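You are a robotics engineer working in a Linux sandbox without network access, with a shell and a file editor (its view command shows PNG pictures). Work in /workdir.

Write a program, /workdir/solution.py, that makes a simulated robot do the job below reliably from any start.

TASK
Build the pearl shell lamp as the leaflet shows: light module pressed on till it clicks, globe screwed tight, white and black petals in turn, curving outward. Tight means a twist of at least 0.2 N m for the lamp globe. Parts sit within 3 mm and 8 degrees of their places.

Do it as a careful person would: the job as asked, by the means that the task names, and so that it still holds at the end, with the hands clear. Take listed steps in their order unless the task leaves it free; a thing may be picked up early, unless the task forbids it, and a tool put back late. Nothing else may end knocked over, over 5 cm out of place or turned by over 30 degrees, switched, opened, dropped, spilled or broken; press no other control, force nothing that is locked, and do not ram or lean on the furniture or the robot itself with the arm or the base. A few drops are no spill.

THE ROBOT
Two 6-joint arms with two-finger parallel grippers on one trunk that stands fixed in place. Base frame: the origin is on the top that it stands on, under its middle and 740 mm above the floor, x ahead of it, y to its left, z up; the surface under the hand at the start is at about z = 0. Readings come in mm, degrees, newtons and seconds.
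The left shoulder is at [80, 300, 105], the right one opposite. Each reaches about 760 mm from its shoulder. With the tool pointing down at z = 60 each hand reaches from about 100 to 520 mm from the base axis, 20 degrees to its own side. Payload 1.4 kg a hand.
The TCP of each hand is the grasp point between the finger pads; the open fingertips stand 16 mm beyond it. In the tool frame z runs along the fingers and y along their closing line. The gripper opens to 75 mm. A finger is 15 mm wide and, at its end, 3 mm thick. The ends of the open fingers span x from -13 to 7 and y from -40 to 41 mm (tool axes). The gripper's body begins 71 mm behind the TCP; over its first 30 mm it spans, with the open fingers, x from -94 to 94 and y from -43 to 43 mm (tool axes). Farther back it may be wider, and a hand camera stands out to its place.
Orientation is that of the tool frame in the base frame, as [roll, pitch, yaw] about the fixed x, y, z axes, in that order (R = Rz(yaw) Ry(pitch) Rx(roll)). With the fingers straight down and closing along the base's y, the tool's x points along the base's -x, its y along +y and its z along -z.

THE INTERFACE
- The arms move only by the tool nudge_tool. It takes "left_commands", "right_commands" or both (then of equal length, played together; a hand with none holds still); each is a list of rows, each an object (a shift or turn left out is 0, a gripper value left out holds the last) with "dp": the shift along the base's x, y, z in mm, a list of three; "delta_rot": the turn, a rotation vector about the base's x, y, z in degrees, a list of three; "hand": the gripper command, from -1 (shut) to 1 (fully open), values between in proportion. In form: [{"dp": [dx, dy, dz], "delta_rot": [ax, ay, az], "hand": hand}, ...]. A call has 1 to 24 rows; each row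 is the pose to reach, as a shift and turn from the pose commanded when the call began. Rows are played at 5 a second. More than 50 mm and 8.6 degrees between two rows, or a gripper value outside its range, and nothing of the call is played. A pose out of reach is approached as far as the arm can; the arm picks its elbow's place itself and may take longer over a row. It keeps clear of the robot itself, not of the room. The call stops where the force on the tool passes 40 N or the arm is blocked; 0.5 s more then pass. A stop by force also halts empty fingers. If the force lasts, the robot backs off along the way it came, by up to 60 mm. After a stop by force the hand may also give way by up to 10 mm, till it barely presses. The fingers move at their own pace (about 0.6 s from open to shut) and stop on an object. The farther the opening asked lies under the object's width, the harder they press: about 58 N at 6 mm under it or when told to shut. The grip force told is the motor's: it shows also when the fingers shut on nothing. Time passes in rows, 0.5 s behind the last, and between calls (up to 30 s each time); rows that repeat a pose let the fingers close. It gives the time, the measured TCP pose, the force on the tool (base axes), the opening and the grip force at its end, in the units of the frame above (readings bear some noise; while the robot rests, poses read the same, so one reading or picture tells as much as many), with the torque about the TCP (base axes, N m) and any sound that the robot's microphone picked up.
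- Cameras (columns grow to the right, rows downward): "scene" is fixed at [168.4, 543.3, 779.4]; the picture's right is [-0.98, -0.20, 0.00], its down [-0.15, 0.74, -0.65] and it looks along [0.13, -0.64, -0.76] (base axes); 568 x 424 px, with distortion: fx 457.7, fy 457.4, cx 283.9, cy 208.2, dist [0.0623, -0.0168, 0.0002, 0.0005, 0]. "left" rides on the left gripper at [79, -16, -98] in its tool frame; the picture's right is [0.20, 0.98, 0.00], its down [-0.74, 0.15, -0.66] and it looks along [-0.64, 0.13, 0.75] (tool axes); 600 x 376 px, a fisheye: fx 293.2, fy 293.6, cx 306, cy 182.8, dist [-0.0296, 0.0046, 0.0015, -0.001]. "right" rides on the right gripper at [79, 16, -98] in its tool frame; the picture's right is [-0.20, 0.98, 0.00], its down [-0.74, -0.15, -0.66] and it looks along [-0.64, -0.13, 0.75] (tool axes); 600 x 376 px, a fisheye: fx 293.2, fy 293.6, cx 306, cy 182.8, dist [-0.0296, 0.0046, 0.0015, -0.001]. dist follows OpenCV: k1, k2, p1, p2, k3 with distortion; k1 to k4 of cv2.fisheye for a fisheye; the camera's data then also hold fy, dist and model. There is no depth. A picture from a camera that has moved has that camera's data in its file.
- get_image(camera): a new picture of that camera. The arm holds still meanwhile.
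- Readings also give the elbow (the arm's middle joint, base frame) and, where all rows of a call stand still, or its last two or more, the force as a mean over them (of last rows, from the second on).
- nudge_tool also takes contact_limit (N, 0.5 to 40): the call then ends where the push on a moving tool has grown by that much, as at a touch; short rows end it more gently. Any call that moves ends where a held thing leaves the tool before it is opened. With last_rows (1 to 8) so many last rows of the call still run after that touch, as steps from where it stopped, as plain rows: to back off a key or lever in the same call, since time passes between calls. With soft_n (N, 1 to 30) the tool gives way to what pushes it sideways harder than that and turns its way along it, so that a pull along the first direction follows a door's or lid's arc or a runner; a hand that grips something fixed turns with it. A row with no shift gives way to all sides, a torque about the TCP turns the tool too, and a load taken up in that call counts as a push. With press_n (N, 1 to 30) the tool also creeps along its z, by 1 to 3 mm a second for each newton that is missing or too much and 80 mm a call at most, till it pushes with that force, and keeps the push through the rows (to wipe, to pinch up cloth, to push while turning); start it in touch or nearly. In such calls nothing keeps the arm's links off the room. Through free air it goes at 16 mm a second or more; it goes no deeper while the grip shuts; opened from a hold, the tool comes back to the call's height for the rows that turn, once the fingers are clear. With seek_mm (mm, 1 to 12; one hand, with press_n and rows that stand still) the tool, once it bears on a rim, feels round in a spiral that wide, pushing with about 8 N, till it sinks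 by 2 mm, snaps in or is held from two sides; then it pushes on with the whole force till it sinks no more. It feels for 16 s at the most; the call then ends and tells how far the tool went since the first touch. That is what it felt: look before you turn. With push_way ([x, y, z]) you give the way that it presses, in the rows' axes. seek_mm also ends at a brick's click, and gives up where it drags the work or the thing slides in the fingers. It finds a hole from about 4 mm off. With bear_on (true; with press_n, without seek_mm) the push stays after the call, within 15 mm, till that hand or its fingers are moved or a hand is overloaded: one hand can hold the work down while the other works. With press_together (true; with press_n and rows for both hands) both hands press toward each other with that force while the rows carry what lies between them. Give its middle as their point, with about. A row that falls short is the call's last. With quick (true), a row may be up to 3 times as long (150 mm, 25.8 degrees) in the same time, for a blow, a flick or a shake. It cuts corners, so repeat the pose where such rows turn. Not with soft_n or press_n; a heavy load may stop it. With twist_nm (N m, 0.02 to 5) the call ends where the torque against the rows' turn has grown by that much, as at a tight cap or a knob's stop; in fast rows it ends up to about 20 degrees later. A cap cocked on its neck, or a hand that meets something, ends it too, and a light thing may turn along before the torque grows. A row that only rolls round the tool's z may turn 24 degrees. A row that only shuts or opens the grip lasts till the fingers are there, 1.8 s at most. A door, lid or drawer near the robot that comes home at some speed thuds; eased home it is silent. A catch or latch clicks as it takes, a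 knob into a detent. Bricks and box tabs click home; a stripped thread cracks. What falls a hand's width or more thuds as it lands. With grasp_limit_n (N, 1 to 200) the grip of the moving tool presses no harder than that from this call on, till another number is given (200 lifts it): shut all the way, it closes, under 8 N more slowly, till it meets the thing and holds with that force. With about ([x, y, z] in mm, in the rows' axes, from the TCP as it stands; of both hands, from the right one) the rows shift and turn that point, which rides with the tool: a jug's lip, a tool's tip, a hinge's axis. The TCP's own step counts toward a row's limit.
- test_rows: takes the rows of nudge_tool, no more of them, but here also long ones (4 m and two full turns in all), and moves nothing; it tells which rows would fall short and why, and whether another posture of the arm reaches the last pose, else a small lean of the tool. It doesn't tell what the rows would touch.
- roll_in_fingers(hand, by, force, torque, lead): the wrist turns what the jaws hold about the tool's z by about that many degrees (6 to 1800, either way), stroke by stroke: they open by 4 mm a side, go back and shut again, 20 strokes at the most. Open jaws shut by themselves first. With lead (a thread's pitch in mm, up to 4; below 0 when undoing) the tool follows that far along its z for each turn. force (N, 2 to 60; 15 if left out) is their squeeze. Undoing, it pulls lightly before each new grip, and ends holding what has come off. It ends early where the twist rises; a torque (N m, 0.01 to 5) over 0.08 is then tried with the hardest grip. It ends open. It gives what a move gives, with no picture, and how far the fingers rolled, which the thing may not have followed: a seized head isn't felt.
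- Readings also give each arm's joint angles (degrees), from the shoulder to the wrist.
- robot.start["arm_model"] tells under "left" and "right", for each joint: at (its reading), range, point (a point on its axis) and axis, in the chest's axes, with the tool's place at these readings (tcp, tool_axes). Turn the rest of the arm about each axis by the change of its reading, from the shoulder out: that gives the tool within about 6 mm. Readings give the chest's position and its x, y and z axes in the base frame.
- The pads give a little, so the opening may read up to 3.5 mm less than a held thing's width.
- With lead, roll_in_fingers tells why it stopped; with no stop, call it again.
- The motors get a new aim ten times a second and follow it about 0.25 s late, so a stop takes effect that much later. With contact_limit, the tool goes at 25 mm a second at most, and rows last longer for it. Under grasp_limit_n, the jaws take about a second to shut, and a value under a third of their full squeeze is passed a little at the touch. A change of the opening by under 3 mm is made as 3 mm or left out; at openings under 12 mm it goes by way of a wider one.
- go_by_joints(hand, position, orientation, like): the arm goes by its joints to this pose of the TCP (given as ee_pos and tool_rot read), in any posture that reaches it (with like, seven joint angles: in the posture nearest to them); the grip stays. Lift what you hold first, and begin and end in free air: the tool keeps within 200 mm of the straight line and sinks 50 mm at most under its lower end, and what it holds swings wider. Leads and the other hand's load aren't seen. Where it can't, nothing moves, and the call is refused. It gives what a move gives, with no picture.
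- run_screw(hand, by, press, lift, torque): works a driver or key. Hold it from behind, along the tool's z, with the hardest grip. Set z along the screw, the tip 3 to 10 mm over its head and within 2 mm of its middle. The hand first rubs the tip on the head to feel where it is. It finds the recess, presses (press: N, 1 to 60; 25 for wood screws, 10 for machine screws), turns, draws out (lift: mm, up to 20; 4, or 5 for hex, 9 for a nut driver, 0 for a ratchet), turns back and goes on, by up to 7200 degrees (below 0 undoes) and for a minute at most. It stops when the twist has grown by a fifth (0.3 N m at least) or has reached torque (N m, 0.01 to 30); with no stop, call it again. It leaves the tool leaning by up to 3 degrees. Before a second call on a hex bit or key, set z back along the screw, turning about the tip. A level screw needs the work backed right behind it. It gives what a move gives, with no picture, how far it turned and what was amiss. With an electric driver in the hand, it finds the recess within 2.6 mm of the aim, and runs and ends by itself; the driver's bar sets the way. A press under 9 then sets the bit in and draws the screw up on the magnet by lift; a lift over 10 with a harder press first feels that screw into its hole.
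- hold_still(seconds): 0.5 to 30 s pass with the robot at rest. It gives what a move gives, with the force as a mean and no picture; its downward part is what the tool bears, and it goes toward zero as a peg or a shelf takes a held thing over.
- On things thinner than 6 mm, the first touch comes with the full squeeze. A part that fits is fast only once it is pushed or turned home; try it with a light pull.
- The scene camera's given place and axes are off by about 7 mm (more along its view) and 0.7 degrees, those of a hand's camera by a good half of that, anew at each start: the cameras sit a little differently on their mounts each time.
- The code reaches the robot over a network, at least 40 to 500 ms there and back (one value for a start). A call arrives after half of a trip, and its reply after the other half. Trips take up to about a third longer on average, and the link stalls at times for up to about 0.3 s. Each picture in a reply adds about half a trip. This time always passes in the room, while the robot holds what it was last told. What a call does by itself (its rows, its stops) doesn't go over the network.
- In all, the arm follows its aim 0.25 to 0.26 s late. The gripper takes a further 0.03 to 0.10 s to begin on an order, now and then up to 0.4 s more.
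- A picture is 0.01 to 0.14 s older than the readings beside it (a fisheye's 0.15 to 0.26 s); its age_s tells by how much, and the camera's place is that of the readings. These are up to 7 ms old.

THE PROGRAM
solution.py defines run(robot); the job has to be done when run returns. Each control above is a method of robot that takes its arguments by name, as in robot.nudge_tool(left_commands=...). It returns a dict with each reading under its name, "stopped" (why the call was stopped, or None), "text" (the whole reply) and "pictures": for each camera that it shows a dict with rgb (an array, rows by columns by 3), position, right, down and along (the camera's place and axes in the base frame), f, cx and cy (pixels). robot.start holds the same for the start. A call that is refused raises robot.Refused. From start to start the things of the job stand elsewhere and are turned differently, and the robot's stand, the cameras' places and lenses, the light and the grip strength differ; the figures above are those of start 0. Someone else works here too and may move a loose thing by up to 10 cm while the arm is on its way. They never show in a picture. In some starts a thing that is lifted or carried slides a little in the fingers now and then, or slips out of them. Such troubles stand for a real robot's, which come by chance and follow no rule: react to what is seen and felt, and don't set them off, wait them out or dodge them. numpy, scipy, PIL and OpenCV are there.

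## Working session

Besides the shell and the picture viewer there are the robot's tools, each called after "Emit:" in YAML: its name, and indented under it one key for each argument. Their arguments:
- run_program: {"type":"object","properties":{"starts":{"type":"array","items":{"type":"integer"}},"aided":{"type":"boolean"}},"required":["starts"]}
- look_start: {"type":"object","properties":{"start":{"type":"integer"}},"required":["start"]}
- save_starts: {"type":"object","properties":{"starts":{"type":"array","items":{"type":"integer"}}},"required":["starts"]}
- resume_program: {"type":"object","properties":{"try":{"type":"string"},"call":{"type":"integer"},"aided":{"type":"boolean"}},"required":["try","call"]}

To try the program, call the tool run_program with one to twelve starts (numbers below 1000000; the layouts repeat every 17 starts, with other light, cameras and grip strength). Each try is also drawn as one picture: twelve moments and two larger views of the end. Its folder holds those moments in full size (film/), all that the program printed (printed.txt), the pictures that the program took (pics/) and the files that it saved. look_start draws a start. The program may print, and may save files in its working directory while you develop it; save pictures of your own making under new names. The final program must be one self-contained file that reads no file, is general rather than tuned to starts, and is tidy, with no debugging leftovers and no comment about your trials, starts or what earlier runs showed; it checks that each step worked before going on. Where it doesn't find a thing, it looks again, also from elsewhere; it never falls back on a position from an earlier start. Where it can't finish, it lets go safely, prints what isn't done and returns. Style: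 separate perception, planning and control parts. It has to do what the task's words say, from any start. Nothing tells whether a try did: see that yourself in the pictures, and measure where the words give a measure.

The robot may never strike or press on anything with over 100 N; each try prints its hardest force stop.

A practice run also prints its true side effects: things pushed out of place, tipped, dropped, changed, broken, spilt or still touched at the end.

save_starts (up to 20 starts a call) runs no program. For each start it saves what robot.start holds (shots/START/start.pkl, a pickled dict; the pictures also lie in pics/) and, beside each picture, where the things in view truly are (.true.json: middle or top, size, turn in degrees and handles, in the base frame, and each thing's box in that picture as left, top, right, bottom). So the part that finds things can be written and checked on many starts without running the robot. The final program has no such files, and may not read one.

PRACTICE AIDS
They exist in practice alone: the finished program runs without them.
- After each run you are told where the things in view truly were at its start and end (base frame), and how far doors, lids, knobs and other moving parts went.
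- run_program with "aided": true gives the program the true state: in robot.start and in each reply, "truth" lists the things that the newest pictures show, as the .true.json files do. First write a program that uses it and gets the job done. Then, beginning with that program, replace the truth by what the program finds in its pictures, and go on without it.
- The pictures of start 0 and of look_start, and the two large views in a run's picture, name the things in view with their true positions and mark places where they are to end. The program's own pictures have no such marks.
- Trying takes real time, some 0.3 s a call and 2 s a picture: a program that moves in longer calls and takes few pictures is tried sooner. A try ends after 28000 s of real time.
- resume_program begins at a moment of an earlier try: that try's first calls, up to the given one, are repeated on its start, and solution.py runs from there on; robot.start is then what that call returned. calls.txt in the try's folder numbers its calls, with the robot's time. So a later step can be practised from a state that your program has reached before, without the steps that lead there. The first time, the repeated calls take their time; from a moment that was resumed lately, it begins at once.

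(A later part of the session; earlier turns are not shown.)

```bash
cd /workdir; cat src/10_geometry.py src/15_shapes.py
```

```text
"""Builds the pearl shell lamp: battery, light module, globe, white petals, black petals.

Lengths are in mm and angles in degrees. A pose is a 4 x 4 matrix in the base frame.
The file has five parts: geometry, perception, planning, control and the job itself.
"""
import heapq
import itertools
import re
from collections import Counter
from contextlib import suppress
from dataclasses import dataclass, field, replace
from functools import cached_property, lru_cache, partial

import cv2
import numpy as np
from numpy.linalg import inv, norm
from scipy.linalg import block_diag
from scipy.ndimage import binary_fill_holes
from scipy.optimize import least_squares, linear_sum_assignment
from scipy.spatial import cKDTree
from scipy.spatial.distance import cdist
from scipy.spatial.transform import Rotation

# ======================================================================================
# GEOMETRY: poses, the arms' kinematics and the shapes of the things
# ======================================================================================

UP = np.array([0.0, 0.0, 1.0])
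SIDES = {"left": 1.0, "right": -1.0}


def shift(x=0.0, y=0.0, z=0.0):
    """A translation; like turn, it takes arrays and then gives a stack of poses."""
    x, y, z = np.broadcast_arrays(x, y, z)
    pose = np.tile(np.eye(4), x.shape + (1, 1))
    pose[..., :3, 3] = np.stack([x, y, z], -1)
    return pose


def turn(axis, degrees):
    angle = np.radians(degrees)
    i, j = {"x": (1, 2), "y": (2, 0), "z": (0, 1)}[axis]
    pose = np.tile(np.eye(4), np.shape(angle) + (1, 1))
    pose[..., i, i] = pose[..., j, j] = np.cos(angle)
    pose[..., j, i] = np.sin(angle)
    pose[..., i, j] = -np.sin(angle)
    return pose


def make_pose(position, rotation):
    pose = shift(*np.moveaxis(np.asarray(position, float), -1, 0))
    pose[..., :3, :3] = rotation
    return pose


def screw(step):
    """The motion of a six-vector (a shift and a rotation vector), or a stack of them."""
    step = np.asarray(step, float)
    half = Rotation.from_rotvec(step[..., 3:] / 2, degrees=True).as_matrix()
    return make_pose((half @ step[..., :3, None])[..., 0], half @ half)


def unscrew(pose):
    rotation = Rotation.from_matrix(pose[..., :3, :3]).as_rotvec(degrees=True)
    back = Rotation.from_rotvec(-rotation / 2, degrees=True).as_matrix()
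    return np.concatenate([(back @ pose[..., :3, 3:])[..., 0], rotation], -1)


def difference(goal, start):
    """The shift and the turn, both along the base's axes, that take start to goal."""
    rotation = goal[..., :3, :3] @ np.swapaxes(start[..., :3, :3], -1, -2)
    return np.concatenate([goal[..., :3, 3] - start[..., :3, 3],
                           Rotation.from_matrix(rotation).as_rotvec(degrees=True)], -1)


def stepped(pose, step):
    """The reverse of difference."""
    return make_pose(pose[:3, 3] + step[..., :3], screw(step)[..., :3, :3] @ pose[:3, :3])


def apply(pose, points):
    return np.asarray(points, float) @ np.swapaxes(pose[..., :3, :3], -1, -2) + (
        pose[..., None, :3, 3] if pose.ndim > 2 else pose[:3, 3])


def unit(vectors):
    return vectors / np.maximum(norm(vectors, axis=-1, keepdims=True), 1e-9)


def heading(vector):
    return np.degrees(np.arctan2(vector[..., 1], vector[..., 0]))


def angle_between(a, b):
    return np.degrees(np.arccos(np.clip(np.sum(unit(a) * unit(b), -1), -1, 1)))


def wrapped(degrees, period=360.0):
    return (degrees + period / 2) % period - period / 2


JOINT_MIN = np.array([-148.0, -88, 2, -88, 2, -118])
JOINT_MAX = np.array([173.0, 118, 175, 88, 178, 118])
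WRIST_TO_TOOL = shift(166.3, 0, -44) @ turn("y", 90)


def link_poses(side, joints):
    """The frames of the shoulder, the elbow, the forearm's end, the wrist and the tool."""
    q = np.moveaxis(np.asarray(joints, float), -1, 0)
    shoulder = shift(60, 300 * side, 105) @ turn("z", -side * q[0]) @ shift(20) @ turn("y", q[1])
    elbow = shoulder @ shift(z=264) @ turn("y", q[2] - 90)
    forearm = elbow @ shift(245, 0, 60) @ turn("y", q[3])
    wrist = forearm @ shift(74) @ turn("z", side * (q[4] - 90))
    return shoulder, elbow, forearm, wrist, wrist @ turn("x", -side * q[5]) @ WRIST_TO_TOOL


def inverse_kinematics(side, tool):
    """The joint angles for tool poses; NaN where the arm is too short."""
    wrist = tool @ inv(WRIST_TO_TOOL)
    centre = wrist[..., :3, 3] - [60, 300 * side, 105]
    azimuth = heading(centre)
    local = turn("z", -azimuth) @ wrist
    swing = np.degrees(np.arcsin(np.clip(local[..., 1, 0], -1, 1)))
    pitch = (np.degrees(np.arctan2(-local[..., 2, 0], local[..., 0, 0])) + 90) % 360 - 90
    rest = turn("z", -swing) @ turn("y", -pitch) @ local
    roll = np.degrees(np.arctan2(rest[..., 2, 1], rest[..., 1, 1]))
    out = np.hypot(centre[..., 0], centre[..., 1]) - 20 - 74 * np.cos(np.radians(pitch))
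    up = centre[..., 2] + 74 * np.sin(np.radians(pitch))
    upper, lower = 264.0, np.hypot(245, 60)
    cosine = (out ** 2 + up ** 2 - upper ** 2 - lower ** 2) / (2 * upper * lower)
    cosine = np.where(abs(cosine) < 1.02, np.clip(cosine, -1, 1), np.nan)
    bend = np.arccos(cosine)
    lean = np.degrees(np.arctan2(out, up) - np.arctan2(lower * np.sin(bend), upper + lower * cosine))
    elbow = np.degrees(bend + np.arctan2(60, 245))
    return np.stack([-side * azimuth, lean, elbow, pitch - lean - elbow + 90, 90 + side * swing, -side * roll], -1)


def joint_margin(joints):
    """How far the joint that is nearest to its limit is from it."""
    return np.nan_to_num(np.minimum(joints - JOINT_MIN, JOINT_MAX - joints).min(-1), nan=-99.0)


def thinned(points, cell):
    return points[np.unique(np.round(points / cell), axis=0, return_index=True)[1]]


class Shape:
    """A closed surface lofted through rings of points, with a material for each band."""

    def __init__(self, rings, materials, spacing=3.0):
        rings = np.asarray(rings, float)
        caps = [np.broadcast_to(ring.mean(0), ring.shape)[None] for ring in (rings[0], rings[-1])]
        grid = np.concatenate([caps[0], rings, caps[1]])
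        a, b = grid[:-1], np.roll(grid[:-1], -1, 1)
        d, c = grid[1:], np.roll(grid[1:], -1, 1)
        bands, around = a.shape[:2]
        self.points = rings.reshape(-1, 3)
        self.middle = (self.points.min(0) + self.points.max(0)) / 2
        self.radius = norm(self.points - self.middle, axis=1).max()
        self.quads = np.stack([a, b, c, d], 2).reshape(-1, 4, 3)
        self.centres = self.quads.mean(1)
        self.normals = unit(np.cross(c - a, d - b)).reshape(-1, 3)
        self.materials = np.repeat(materials, around)
        face = np.arange(bands * around).reshape(bands, around)
        edges = [(a[1:-1], d[1:-1], face[1:-1], np.roll(face, 1, 1)[1:-1]), (a[1:], b[1:], face[1:], face[:-1])]
        start, end, one, other = (np.concatenate([e[k].reshape((-1,) + e[k].shape[2:]) for e in edges])
                                  for k in range(4))
        counts = np.maximum(np.round(norm(end - start, axis=1) / spacing), 1).astype(int)
        edge = np.repeat(np.arange(len(counts)), counts)
        along = np.concatenate([(np.arange(n) + 0.5) / n for n in counts])[:, None]
        self.edge_points = start[edge] + along * (end - start)[edge]
        self.edge_steps = (end - start)[edge] / counts[edge, None]
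        self.edge_faces = np.stack([one[edge], other[edge]], 1)

    @cached_property
    def skin(self):
        """Points all over the surface, about 3 mm apart."""
        points = []
        for a, b, c, d in self.quads:
            u, v = (np.linspace(0, 1, int(max(norm(p - q), norm(r - s)) / 2.5) + 2)
                    for p, q, r, s in ((a, b, c, d), (a, d, b, c)))
            u, v = (grid.reshape(-1, 1) for grid in np.meshgrid(u, v))
            points.append((a * (1 - u) + b * u) * (1 - v) + (d * (1 - u) + c * u) * v)
        return thinned(np.concatenate(points), 3.0)

    def facing(self, eye):
        return np.sum(self.normals * (eye - self.centres), 1) > 0

    def hides(self, eye, points):
        """Which points lie behind this shape when seen from the eye (all in its own frame)."""
        front = self.facing(eye)
        corners = self.quads[front] - eye
        rays = points - eye
        within = np.ones((len(points), len(corners)), bool)
        for k in range(4):
            within &= rays @ np.cross(corners[:, k], corners[:, (k + 1) % 4]).T <= 0
        depth = np.sum(self.normals[front] * (self.centres[front] - eye), 1)
        return (within & ((rays - 1.5 * unit(rays)) @ self.normals[front].T < depth)).any(1)

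    def outline(self, eye):
        """The visible points on the silhouette and on the borders between materials.

        Gives the points, the steps along the edge, the way out of the material, and the material.
        """
        faces = self.edge_faces
        front = self.facing(eye)[faces]
        border = front.all(1) & (self.materials[faces[:, 0]] != self.materials[faces[:, 1]])
        chosen = (front[:, 0] != front[:, 1]) | border
        faces, front, border = faces[chosen], front[chosen], border[chosen]
        first = np.where(border, self.materials[faces[:, 0]] < self.materials[faces[:, 1]], front[:, 0])
        inner, outer = np.where(first, faces.T, faces.T[::-1])
        points, steps = self.edge_points[chosen], self.edge_steps[chosen]
        away = np.where(border[:, None], self.centres[outer] - self.centres[inner],
                        self.normals[inner] + self.normals[outer])
        outward = unit(np.cross(steps, points - eye))
        outward *= np.sign(np.sum(outward * away, 1))[:, None]
        seen = ~self.hides(eye, points + 0.3 * outward) & (self.materials[inner] != TABLE)
        return points[seen], steps[seen], outward[seen], self.materials[inner][seen]


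BRASS, BLUE, ORANGE, CREAM, WHITE, PEARL, TEAL, WOOD, DARK, TABLE = range(10)


def turned_shape(profile, materials, around=32, spacing=3.0):
    """A body of revolution about z from (radius, height) pairs."""
    angles = np.arange(around) * 2 * np.pi / around
    return Shape([np.c_[r * np.cos(angles), r * np.sin(angles), np.full(around, z)] for r, z in profile],
                 materials, spacing)


def oblong(x0, x1, y0, y1, z):
    return [(x0, y0, z), (x1, y0, z), (x1, y1, z), (x0, y1, z)]


PETAL_SECTIONS = np.array([  # height above the tab's end, half width, offset toward the hollow side
    [16.2, 8.2, 0.1], [22.3, 11.0, 0.2], [28.3, 13.6, 0.4], [34.4, 15.9, 1.1], [40.4, 17.8, 2.1],
    [46.4, 19.2, 3.4], [52.6, 20.2, 5.0], [59.0, 20.8, 6.9], [65.3, 20.9, 9.3], [71.6, 20.3, 12.2],
    [77.9, 18.5, 15.4], [84.4, 15.7, 19.1], [90.3, 11.5, 23.3], [93.3, 8.7, 25.8], [95.7, 5.8, 27.6],
    [98.1, 1.6, 29.4]])
FINGER_SECTIONS = np.array([  # tool z; x of back and front; y of inner back, inner front, outer front, outer back
    [-65.0, -98.0, 6.5, 3.0, -1.0, 27.0, 14.0], [-40.0, -58.0, 6.2, 3.4, -0.8, 19.3, 10.0],
    [-10.7, -29.0, 5.7, 0.9, 1.1, 7.7, 6.0], [4.7, -17.3, 5.8, 0.6, -0.2, 5.1, 4.0],
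    [16.0, -5.4, 5.7, 0.3, 0.3, 3.0, 3.0]])


def petal_shape(material):
    """z runs from the end of the brass tab to the tip, y points to the hollow side."""
    def ring(z, half, y, edge, middle):
        return [(-half, y - edge, z), (0, y - middle, z), (half, y - edge, z),
                (half, y + edge, z), (0, y + middle, z), (-half, y + edge, z)]

    tab = [ring(z, 7.7, 0, 2.4, 2.4) for z in (0, 15.8)]
    blade = [ring(z, half, y, 0.3, min(1.7, half / 2)) for z, half, y in PETAL_SECTIONS]
    return Shape(tab + blade, [BRASS] * 2 + [material] * (len(blade) + 1))


def finger_shapes(gap):
    rings = np.array([[(back, a, z), (front, b, z), (front, c, z), (back, d, z)]
                      for z, back, front, a, b, c, d in FINGER_SECTIONS]) + [0, gap / 2, 0]
    return [Shape(r, [DARK] * 6) for r in (rings, rings[:, ::-1] * [1, -1, 1])]


BASE_TOP, SOCKET_TOP, SOCKET_WIDTH = 40.0, 62.0, 40.0
SLOT_RING, SLOT_AREA, TAB_DEPTH = 60.0, 81.6, 14.0
LIGHT_RING, LIGHT_HEIGHT = 9.9, 24.5
SHAPES = {
    "base": turned_shape([(85.8, 0), (85.8, 18), (79.4, 18), (79.4, 39.4), (27, 40), (27, 43.5), (20.6, 43.5),
                          (20.6, 61)],
                         [DARK] * 3 + [ORANGE] * 2 + [BRASS] * 4, around=48, spacing=6.0),
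    "battery": turned_shape([(13.9, z) for z in (0, 32.5, 36.5, 40)], [BLUE, BLUE, WHITE, BLUE, BLUE]),
    "module": turned_shape([(14.5, 18), (14.5, 0), (18.5, 0), (18.5, 24)], [TABLE, TABLE, WHITE, TABLE, WHITE]),
    "globe": turned_shape([(24.5, 0), (24.5, 14), (27.8, 20), (29.2, 26), (29.2, 54), (26, 62), (21.7, 70), (16, 75),
                           (1, 78)], [BRASS] * 2 + [CREAM] * 8),
    "white petal": petal_shape(PEARL),
    "black petal": petal_shape(TEAL),
    "rack": Shape([oblong(-110, 110, -20, 20, z) for z in (0, 18)], [WOOD] * 3, spacing=5.0),
}
```

```bash
cd /workdir; cat src/20_vision.py
```

```text
# ======================================================================================
# PERCEPTION: colours, outlines, the arms' true poses and where the things are
# ======================================================================================

SWATCHES = np.array([  # material; log brightness, red/green and blue/green beside the table's; their spreads
    (BRASS, 0.15, 0.120, -0.420, 0.20, 0.030, 0.090), (BRASS, -0.31, 0.195, -0.700, 0.30, 0.032, 0.140),
    (BRASS, -0.73, 0.273, -0.945, 0.20, 0.040, 0.140), (BRASS, -1.35, 0.520, -1.020, 0.24, 0.110, 0.230),
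    (BLUE, -0.23, -0.177, 0.309, 0.30, 0.051, 0.060), (BLUE, -0.51, -0.343, 0.476, 0.32, 0.058, 0.050),
    (BLUE, -0.57, -0.519, 0.589, 0.30, 0.066, 0.040),
    (ORANGE, 0.13, 0.151, -0.048, 0.17, 0.041, 0.048), (ORANGE, -0.10, 0.245, -0.187, 0.17, 0.025, 0.050),
    (ORANGE, -0.28, 0.305, -0.353, 0.20, 0.022, 0.065), (ORANGE, -0.45, 0.356, -0.546, 0.22, 0.024, 0.070),
    (CREAM, 0.34, 0.009, -0.090, 0.14, 0.011, 0.023), (CREAM, 0.08, 0.037, -0.138, 0.22, 0.015, 0.027),
    (WHITE, 0.43, -0.030, 0.040, 0.12, 0.012, 0.024), (WHITE, 0.40, -0.012, -0.010, 0.11, 0.014, 0.035),
    (PEARL, 0.53, -0.074, 0.103, 0.13, 0.020, 0.016), (PEARL, 0.27, -0.062, 0.066, 0.16, 0.028, 0.022),
    (PEARL, 0.00, -0.060, 0.065, 0.16, 0.022, 0.022),
    (TEAL, -0.42, -0.135, 0.116, 0.22, 0.041, 0.053), (TEAL, -0.88, -0.240, 0.110, 0.20, 0.046, 0.040),
    (TEAL, -0.95, -0.150, 0.190, 0.17, 0.044, 0.040), (TEAL, -1.05, -0.357, 0.048, 0.18, 0.079, 0.040),
    (WOOD, 0.19, 0.099, -0.231, 0.15, 0.012, 0.022), (WOOD, 0.07, 0.082, -0.189, 0.30, 0.012, 0.021),
    (WOOD, -0.39, 0.126, -0.281, 0.20, 0.016, 0.036),
    (DARK, -0.85, -0.044, 0.093, 0.25, 0.024, 0.032), (DARK, -1.20, -0.011, 0.052, 0.28, 0.032, 0.040),
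    (TABLE, 0.00, 0.000, 0.000, 0.10, 0.010, 0.014), (TABLE, -0.25, 0.005, -0.008, 0.22, 0.016, 0.022)],
    np.float32)
STRANGE_COLOUR = 1.0  # the likelihood of a colour that belongs to no known material


def beliefs(colours, favoured=None):
    """For each colour, the chance of each material; a favoured one gets the benefit of the doubt."""
    mean, weight = SWATCHES[:, 1:4], SWATCHES[:, 4:] ** -2
    flat = colours.reshape(-1, 3)
    distance = flat ** 2 @ weight.T - 2 * flat @ (mean * weight).T + np.sum(mean ** 2 * weight, 1)
    tail = 1 / (1 + distance / 12) ** 2
    member = (SWATCHES[:, :1] == np.arange(TABLE + 1)) * np.sqrt(weight.prod(1))[:, None].astype(np.float32)
    likelihood = (tail * tail * tail * tail @ member).reshape(colours.shape[:-1] + (-1,))
    if favoured is not None:
        likelihood *= 1 + 4 * (favoured[..., None] == np.arange(TABLE + 1))
    return likelihood / (likelihood.sum(-1, keepdims=True) + STRANGE_COLOUR)


def log_colours(rgb):
    red, green, blue = np.moveaxis(np.log(rgb.astype(np.float32) + 8), -1, 0)
    return np.stack([(red + green + blue) / 3, red - green, blue - green], -1)


def sample(image, pixels):
    pixels = pixels.astype(np.float32)
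    return cv2.remap(image, pixels[..., 0], pixels[..., 1], cv2.INTER_LINEAR)


def picture_pose(picture):
    axes = np.array([picture["right"], picture["down"], picture["along"]]).T
    return make_pose(picture["position"], Rotation.from_matrix(axes).as_matrix())


def read_pose(reply, side):
    rotation = Rotation.from_euler("xyz", reply[side + "_tool_rot"], degrees=True)
    return make_pose(reply[side + "_ee_pos"], rotation.as_matrix())


class Camera:
    """A hand's fisheye camera: its lens, its useful field, and the table's colour as it shows it."""

    def __init__(self, picture):
        self.focal = np.array([picture["f"], picture["fy"]])
        self.centre = np.array([picture["cx"], picture["cy"]])
        self.bend = np.r_[np.asarray(picture["dist"])[::-1], 1]
        self.table_colour = np.array([4.68, 0.065, -0.09], np.float32)
        rows, columns = picture["rgb"].shape[:2]
        self.grid = self.rays(np.stack(np.meshgrid(np.arange(columns), np.arange(rows)), -1)).astype(np.float32)
        self.field = ((self.grid[..., 2] > 0.56) & (np.arange(rows) < 290)[:, None]).astype(np.uint8) * 255

    def project(self, points):
        radius = np.maximum(norm(points[..., :2], axis=-1, keepdims=True), 1e-9)
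        angle = np.minimum(np.arctan2(radius, points[..., 2:]), 1.5)
        return self.centre + self.focal * points[..., :2] / radius * angle * np.polyval(self.bend, angle ** 2)

    def rays(self, pixels):
        flat = (pixels - self.centre) / self.focal
        angle = bent = np.maximum(norm(flat, axis=-1, keepdims=True), 1e-9)
        for _ in range(5):
            angle = bent / np.polyval(self.bend, angle ** 2)
        return np.concatenate([flat / bent * np.sin(angle), np.cos(angle)], -1)


class ArmModel:
    """Where a hand and its camera truly are for given joint readings.

    The unknowns are six joint offsets, a shift of the arm, the sag of three joints and the camera's mount.
    """

    EXPECTED = np.r_[0, -0.1, -0.45, 0, 0, 0, 2.3, 0, 3.5, 0.85, 0.75, 0.1, 0, 0, 0, -0.3, 0.1, 0]
    SPREAD = np.r_[0.5, 0.4, 0.5, 2.5, 1.8, 3.5, 1.8, 1.5, 1.5, 0.25, 0.35, 0.3, 4, 4, 4, 0.3, 0.3, 0.3]
    MOUNT = np.array([78.5, -16.3, -97.7])

    def __init__(self, side, start):
        self.side, self.sign = side, SIDES[side]
        self.camera = Camera(start["pictures"][side])
        self.told_mount = inv(read_pose(start, side)) @ picture_pose(start["pictures"][side])
        self.start_joints = inverse_kinematics(self.sign, read_pose(start, side))
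        self.values = self.EXPECTED.copy()

    @property
    def mount(self):
        return make_pose(self.MOUNT * [1, self.sign, 1], self.told_mount[:3, :3]) @ screw(self.values[12:])

    def errors(self, joints):
        """True joint angles minus their readings."""
        lean, forearm, hand = (np.radians(np.sum(joints[..., 1:k], -1)) for k in (2, 3, 4))
        wrist = np.sin(hand)
        elbow = 0.7 * np.sin(forearm - 0.24) + 0.3 * wrist
        shoulder = 0.6 * (np.sin(lean) + elbow)
        sag = np.stack([shoulder, elbow, wrist], -1) * self.values[9:12]
        return self.values[:6] + np.concatenate([0 * sag[..., :1], sag, 0 * sag[..., :2]], -1)

    @property
    def origin(self):
        """The arm's shift; where the arm starts, its readings put the tool about right."""
        read, true = link_poses(self.sign, self.start_joints + [0 * self.values[:6], self.values[:6]])[-1][:, :3, 3]
        return shift(*(self.values[6:9] + read - true))

    def links(self, joints):
        origin = self.origin
        return [origin @ pose for pose in link_poses(self.sign, joints + self.errors(joints))]

    def tool(self, joints):
        return self.links(joints)[-1]

    def joints_for(self, tool):
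        joints = inverse_kinematics(self.sign, inv(self.origin) @ tool)
        return joints - self.errors(joints - self.errors(joints))


class View:
    """One picture of a hand's camera."""

    def __init__(self, arm, picture, gap):
        self.arm, self.camera, self.gap = arm, arm.camera, gap
        self.rgb = cv2.GaussianBlur(np.ascontiguousarray(picture["rgb"]), (0, 0), 0.7)
        self.joints = inverse_kinematics(arm.sign, picture_pose(picture) @ inv(arm.told_mount))
        self.free = self.camera.field.copy()

    @property
    def pose(self):
        return self.arm.tool(self.joints) @ self.arm.mount

    def mask_fingers(self):
        between = np.linspace(0, 1, 5)[:, None, None]
        cover = np.zeros_like(self.free)
        for finger in finger_shapes(self.gap):
            rings = apply(inv(self.arm.mount), finger.points).reshape(-1, 4, 3)
            for upper, lower in zip(rings, rings[1:]):
                pixels = self.camera.project(upper + between * (lower - upper)).reshape(-1, 2)
                cv2.fillConvexPoly(cover, cv2.convexHull(np.round(pixels).astype(np.int32)), 255)
        self.free[cv2.dilate(cover, np.ones((5, 5), np.uint8)) > 0] = 0

    def even_light(self):
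        """Takes out shade and bright patches, going by the table around each place."""
        colours = self.colours(self.rgb[2::4, 2::4])
        table = (norm(colours[..., 1:], axis=2) < 0.035) & (abs(colours[..., 0] + 0.15) < 0.45)
        table = (table & (self.free[2::4, 2::4] > 0)).astype(np.float32)
        shade = cv2.GaussianBlur(table * colours[..., 0], (0, 0), 7) / (cv2.GaussianBlur(table, (0, 0), 7) + 0.05)
        gain = np.exp(-cv2.resize(shade, self.rgb.shape[1::-1]))[..., None]
        self.rgb = np.clip((self.rgb + np.float32(8)) * gain - 7.5, 0, 255).astype(np.uint8)

    def colours(self, rgb):
        return log_colours(rgb) - self.camera.table_colour

    def on_plane(self, rays, height):
        """Where rays of this camera meet a level plane; far away for those that don't."""
        pose = self.pose
        rays = rays @ pose[:3, :3].T
        return pose[:3, 3] + rays * (height - pose[2, 3]) / np.minimum(rays[..., 2:], -1e-3)

    def shows(self, points):
        """Which of these points, given in the camera's frame, are in the picture and clear of the hand."""
        return sample(self.free, self.camera.project(points)[None])[0] == 255

    @cached_property
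    def slots(self):
        """The rays to dark marks on an orange ground, and the marks' areas."""
        red = self.rgb[..., 0].astype(np.float32)
        ground = cv2.morphologyEx(red, cv2.MORPH_CLOSE, np.ones((19, 19), np.uint8))
        count, labels, boxes, _ = cv2.connectedComponentsWithStats((red < 0.6 * ground).astype(np.uint8))
        marks = []
        for label, (left, top, width, height, area) in enumerate(boxes):
            window = np.s_[top - 4:top + height + 4, left - 4:left + width + 4]
            if not 8 <= area <= 900 or min(left, top) < 4 or self.free[window].min() == 0:
                continue
            near, gap, far = (cv2.dilate((labels[window] == label).astype(np.uint8), np.ones((k, k), np.uint8)) > 0
                              for k in (3, 5, 7))
            around = self.colours(self.rgb[window][far & ~gap])
            if np.mean(beliefs(around)[:, ORANGE] > 0.3) < 0.75:
                continue
            light, dark = np.median(red[window][far & ~gap]), np.percentile(red[window][labels[window] == label], 40)
            weight = np.clip(((light - red[window]) / max(light - dark, 1) - 0.2) / 0.6, 0, 1) * near
            rows, columns = np.indices(weight.shape)
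            size = max(weight.sum(), 1)
            marks.append([left - 4 + np.sum(weight * columns) / size, top - 4 + np.sum(weight * rows) / size, size])
        marks = np.reshape(marks, (-1, 3))
        return self.camera.rays(marks[:, :2]), marks[:, 2]

    @cached_property
    def lights(self):
        """The rays to small yellow marks."""
        _, red, blue = np.moveaxis(self.colours(self.rgb), -1, 0)
        yellow = (blue < -0.4) & (red < 0.05 - 0.2 * blue) & (self.free > 0)
        _, _, boxes, centres = cv2.connectedComponentsWithStats(yellow.astype(np.uint8))
        return self.camera.rays(centres[(boxes[:, 4] > 6) & (boxes[:, 4] < 200)])


def learn_table_colour(views):
    """Sets the colour that a camera's pictures are compared with."""
    colours = []
    for view in views:
        x, y, _ = np.moveaxis(view.on_plane(view.camera.grid[::4, ::4], 0), -1, 0)
        table = (view.free[::4, ::4] > 0) & (x > 80) & (x < 470) & (abs(y) < 500)
        colours.append(log_colours(view.rgb[::4, ::4][table]))
    colours, camera = np.concatenate(colours), views[0].camera
    for width in (0.2, 0.07):
        alike = norm((colours - camera.table_colour) * [0.2, 1, 1], axis=1) < width
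        if alike.any():
            camera.table_colour = np.median(colours[alike], 0)


# ---- fitting a shape's outline in one picture ----

def covariance(spreads, frame):
    """The covariance of a thing's pose, from spreads along and about the axes of a frame within the thing."""
    rotation = frame[:3, :3]
    lever = np.cross(frame[:3, 3], rotation.T).T * np.pi / 180
    carry = np.block([[rotation, lever], [np.zeros((3, 3)), rotation]]) * spreads
    return carry @ carry.T


def find_edges(view, pixels, normals, materials, reach):
    """How far along each normal its material ends, and how clear that is (0 to 1).

    Petals mirror what is around them, so a white one also ends where it gets warmer, a black one where it gets lighter.
    """
    offsets = np.arange(-np.ceil(reach) - 3.5, np.ceil(reach) + 3.6, 0.5)
    track = pixels[:, None] + offsets[:, None] * normals[:, None]
    colours = view.colours(sample(view.rgb, track))
    belief = np.take_along_axis(beliefs(colours, materials[:, None]), materials[:, None, None], 2)[..., 0]
    bright, warm = colours[..., 0], colours[..., 1] - colours[..., 2]
    shiny = (np.clip(1 - warm / 0.55, 0, 1) * (bright > -0.9) * (materials[:, None] == PEARL)
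             + np.clip(np.minimum(-0.7 - 2.5 * bright, 3 - 3 * warm), 0, 1) * (materials[:, None] == TEAL))
    total = np.cumsum(np.pad([belief, shiny], ((0, 0), (0, 0), (1, 0))), 2)
    mean = (total[..., 5:] - total[..., :-5]) / 5
    drop = np.maximum(mean[..., :-8] - mean[..., 8:], 0).max(0)
    change = (colours[:, 8:-4] - colours[:, 4:-8]) * [1, 2, 2]
    contrast = norm(change * np.exp(colours[:, 6:-6, :1]), axis=2)
    free = cv2.erode(sample(view.free, track), np.ones((1, 7), np.uint8))[:, 6:-6] == 255
    offsets = offsets[6:-6]
    best = 1 + np.argmax((drop * np.sqrt(contrast) * free * np.exp(-0.5 * (offsets / reach) ** 2))[:, 1:-1], 1)
    rows = np.arange(len(best))
    before, peak, after = (np.sqrt(drop[rows, best + k]) * contrast[rows, best + k] for k in (-1, 0, 1))
    fine = np.clip(0.25 * (before - after) / np.minimum(before - 2 * peak + after, -1e-6), -0.4, 0.4)
    return offsets[best] + fine, np.clip(2.5 * drop[rows, best] - 0.4, 0, 1) * free[rows, best]


@dataclass(eq=False)
class Sighting:
    """What one picture tells of a thing's pose in the camera's frame."""

    arm: ArmModel
    joints: np.ndarray
    pose: np.ndarray
    weights: np.ndarray = field(default_factory=lambda: np.zeros((6, 6)))
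    offset: np.ndarray = field(default_factory=lambda: np.zeros(6))
    seen: float = 0.0  # the share of the outline that is in view
    match: float = 0.0  # the share of that which was found
    marks: int = 0  # how many of the base's slots or of the module's lights were found
    tone: float = 0.0  # the log brightness of the thing's face beside the table's

    @property
    def quality(self):
        return max(self.match * min(self.seen / 0.25, 1), min(self.marks / 5, 1))

    @property
    def good(self):
        return self.quality > 0.5


def unhidden(points, pose, others):
    """Which points of a shape at this pose lie behind none of the other shapes."""
    hidden = np.zeros(len(points), bool)
    for other, other_pose in others:
        hidden |= other.hides(inv(other_pose)[:3, 3], apply(inv(other_pose) @ pose, points))
    return ~hidden


def outline_terms(view, shape, pose, reach, others):
    """Points of the outline, the ways out of it, how far out the edges were found, and how clearly."""
    points, steps, outward, materials = shape.outline(inv(pose)[:3, 3])
    if len(points) < 8:
        return None
    visible = view.shows(apply(pose, points)) & unhidden(points, pose, others)
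    if visible.sum() < 8:
        return None
    points, steps, outward, materials = points[visible], steps[visible], outward[visible], materials[visible]
    placed = apply(pose, points)
    pixels = view.camera.project(placed)
    normals = unit(view.camera.project(apply(pose, points + 0.1 * outward)) - pixels)
    offsets, clarity = find_edges(view, pixels, normals, materials, reach)
    found = view.camera.rays(pixels + offsets[:, None] * normals) @ pose[:3, :3]
    misses = view.camera.focal[0] * np.sum(outward * (found - unit(placed) @ pose[:3, :3]), 1)
    lengths = norm(view.camera.project(apply(pose, points + steps)) - pixels, axis=1)
    return points, outward, misses, clarity, np.minimum(lengths / 5, 1), visible.mean()


def slot_terms(view, pose, reach):
    """The same for the middles of those of the base's slots that show in full, with two ways for each."""
    points = apply(turn("z", np.arange(6) * 60.0), [[SLOT_RING, 0, BASE_TOP]])[:, 0]
    (found, areas), focal, terms = view.slots, view.camera.focal[0], []
    for point, offset in zip(points, points - inv(pose)[:3, 3]):
        ray = unit(offset)
        area = SLOT_AREA * -ray[2] * (focal / norm(offset)) ** 2 / np.sinc(np.arccos(found[:, 2]) / np.pi)
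        misses = focal * (found @ pose[:3, :3] - ray)[(areas > 0.85 * area) & (areas < 1.2 * area + 8)]
        if len(misses) and norm(misses, axis=1).min() < reach:
            across = unit(np.cross(ray, UP))
            terms += [np.r_[point, way, way @ misses[norm(misses, axis=1).argmin()]]
                      for way in (across, np.cross(ray, across))]
    terms = np.reshape(terms, (-1, 7))
    return terms[:, :3], terms[:, 3:6], terms[:, 6]


def light_terms(view, pose, reach):
    """The same for the ring of lights on the module's top, with one way for each."""
    eye, found = inv(pose)[:3, 3], view.lights @ pose[:3, :3]
    outward = unit((eye + found * (LIGHT_HEIGHT - eye[2]) / np.minimum(found[:, 2:], -0.1)) * [1, 1, 0])
    points = LIGHT_RING * outward + LIGHT_HEIGHT * UP
    ways, misses = unit(np.cross(np.cross(UP, outward), points - eye)), found - unit(points - eye)
    near = (view.camera.focal[0] * norm(misses, axis=1) < reach) & (found[:, 2] < -0.1)
    return points[near], ways[near], view.camera.focal[0] * np.sum(ways * misses, 1)[near]


MARK_TERMS = {SHAPES["base"]: slot_terms, SHAPES["module"]: light_terms}


def sight(view, shape, expected, doubt, others=(), wobble=(0.4, 0.12)):
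    """Fits a shape near its expected pose in the camera's frame; doubt is that pose's covariance."""
    sighting = Sighting(view.arm, view.joints, expected)
    focal, eye = view.camera.focal[0], inv(expected)
    moves = np.c_[np.tile(np.eye(3), (2, 1)), np.cross(shape.points[[0, -1], None], np.eye(3)).reshape(6, 3) / 57.3]
    spread = np.sqrt(np.max(np.sum(moves @ doubt * moves, 1)))
    reach = np.clip(1.5 * spread * focal / norm(shape.middle - eye[:3, 3]), 3, 16)
    prior = inv(doubt)
    for reach in [r for r in reach * 0.65 ** np.arange(5) if r > 2.8] + [2.5, 2.5]:
        pose = sighting.pose
        terms = outline_terms(view, shape, pose, reach, others)
        if terms is None:
            return Sighting(view.arm, view.joints, expected)
        points, ways, misses, clarity, share, sighting.seen = terms
        sighting.match = np.average((clarity > 0.3) & (abs(misses) < 1.5), weights=share + 1e-6)
        weights, swell = clarity * share / 0.7 ** 2, np.ones(len(points))
        if shape in MARK_TERMS:
            more = MARK_TERMS[shape](view, pose, reach + 1.5)
            more = [values[unhidden(more[0], pose, others)] for values in more]
            points, ways, misses = (np.concatenate(pair) for pair in zip((points, ways, misses), more))
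            sighting.marks = len(np.unique(more[0], axis=0))
            weights = np.r_[weights / (1 + min(sighting.marks, 5)), np.full(len(more[0]), 25.0)]
            swell = np.r_[swell, 0 * more[2]]
        scale = focal / norm(apply(pose, points), axis=1)[:, None]
        slopes = np.c_[ways * scale, np.cross(points, ways) * scale * np.pi / 180, swell]
        pull = np.r_[prior @ unscrew(inv(pose) @ expected), 0]
        stiffness = block_diag(prior, 1 / 0.45 ** 2)
        step = np.zeros(7)
        for width in (reach, reach / 2, reach / 3):
            weighted = slopes.T * weights / (1 + ((misses - slopes @ step) / width) ** 2) ** 2
            step = np.linalg.solve(weighted @ slopes + stiffness, weighted @ misses + pull)
        sighting.pose = pose @ screw(step[:6])
    face = apply(sighting.pose, shape.skin)
    face = sample(view.rgb, view.camera.project(face)[None])[0][view.shows(face)]
    sighting.tone = np.median(view.colours(face)[:, 0]) if len(face) else 0.0
    information, slope = weighted @ slopes, weighted @ (misses - slopes[:, :6] @ step[:6])
    share = information[:6, 6] / (information[6, 6] + stiffness[6, 6])
    information, slope = information[:6, :6] - np.outer(share, information[6, :6]), slope[:6] - share * slope[6]
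    blur = inv(np.eye(6) + information @ covariance(np.repeat(wobble, 3), eye))
    values, axes = np.linalg.eigh((blur @ information + (blur @ information).T) / 2)
    roots = np.sqrt(np.maximum(values, 1e-6))
    sighting.weights, sighting.offset = (axes * roots).T, axes.T @ blur @ slope / roots * (values > 1e-6)
    return sighting
```

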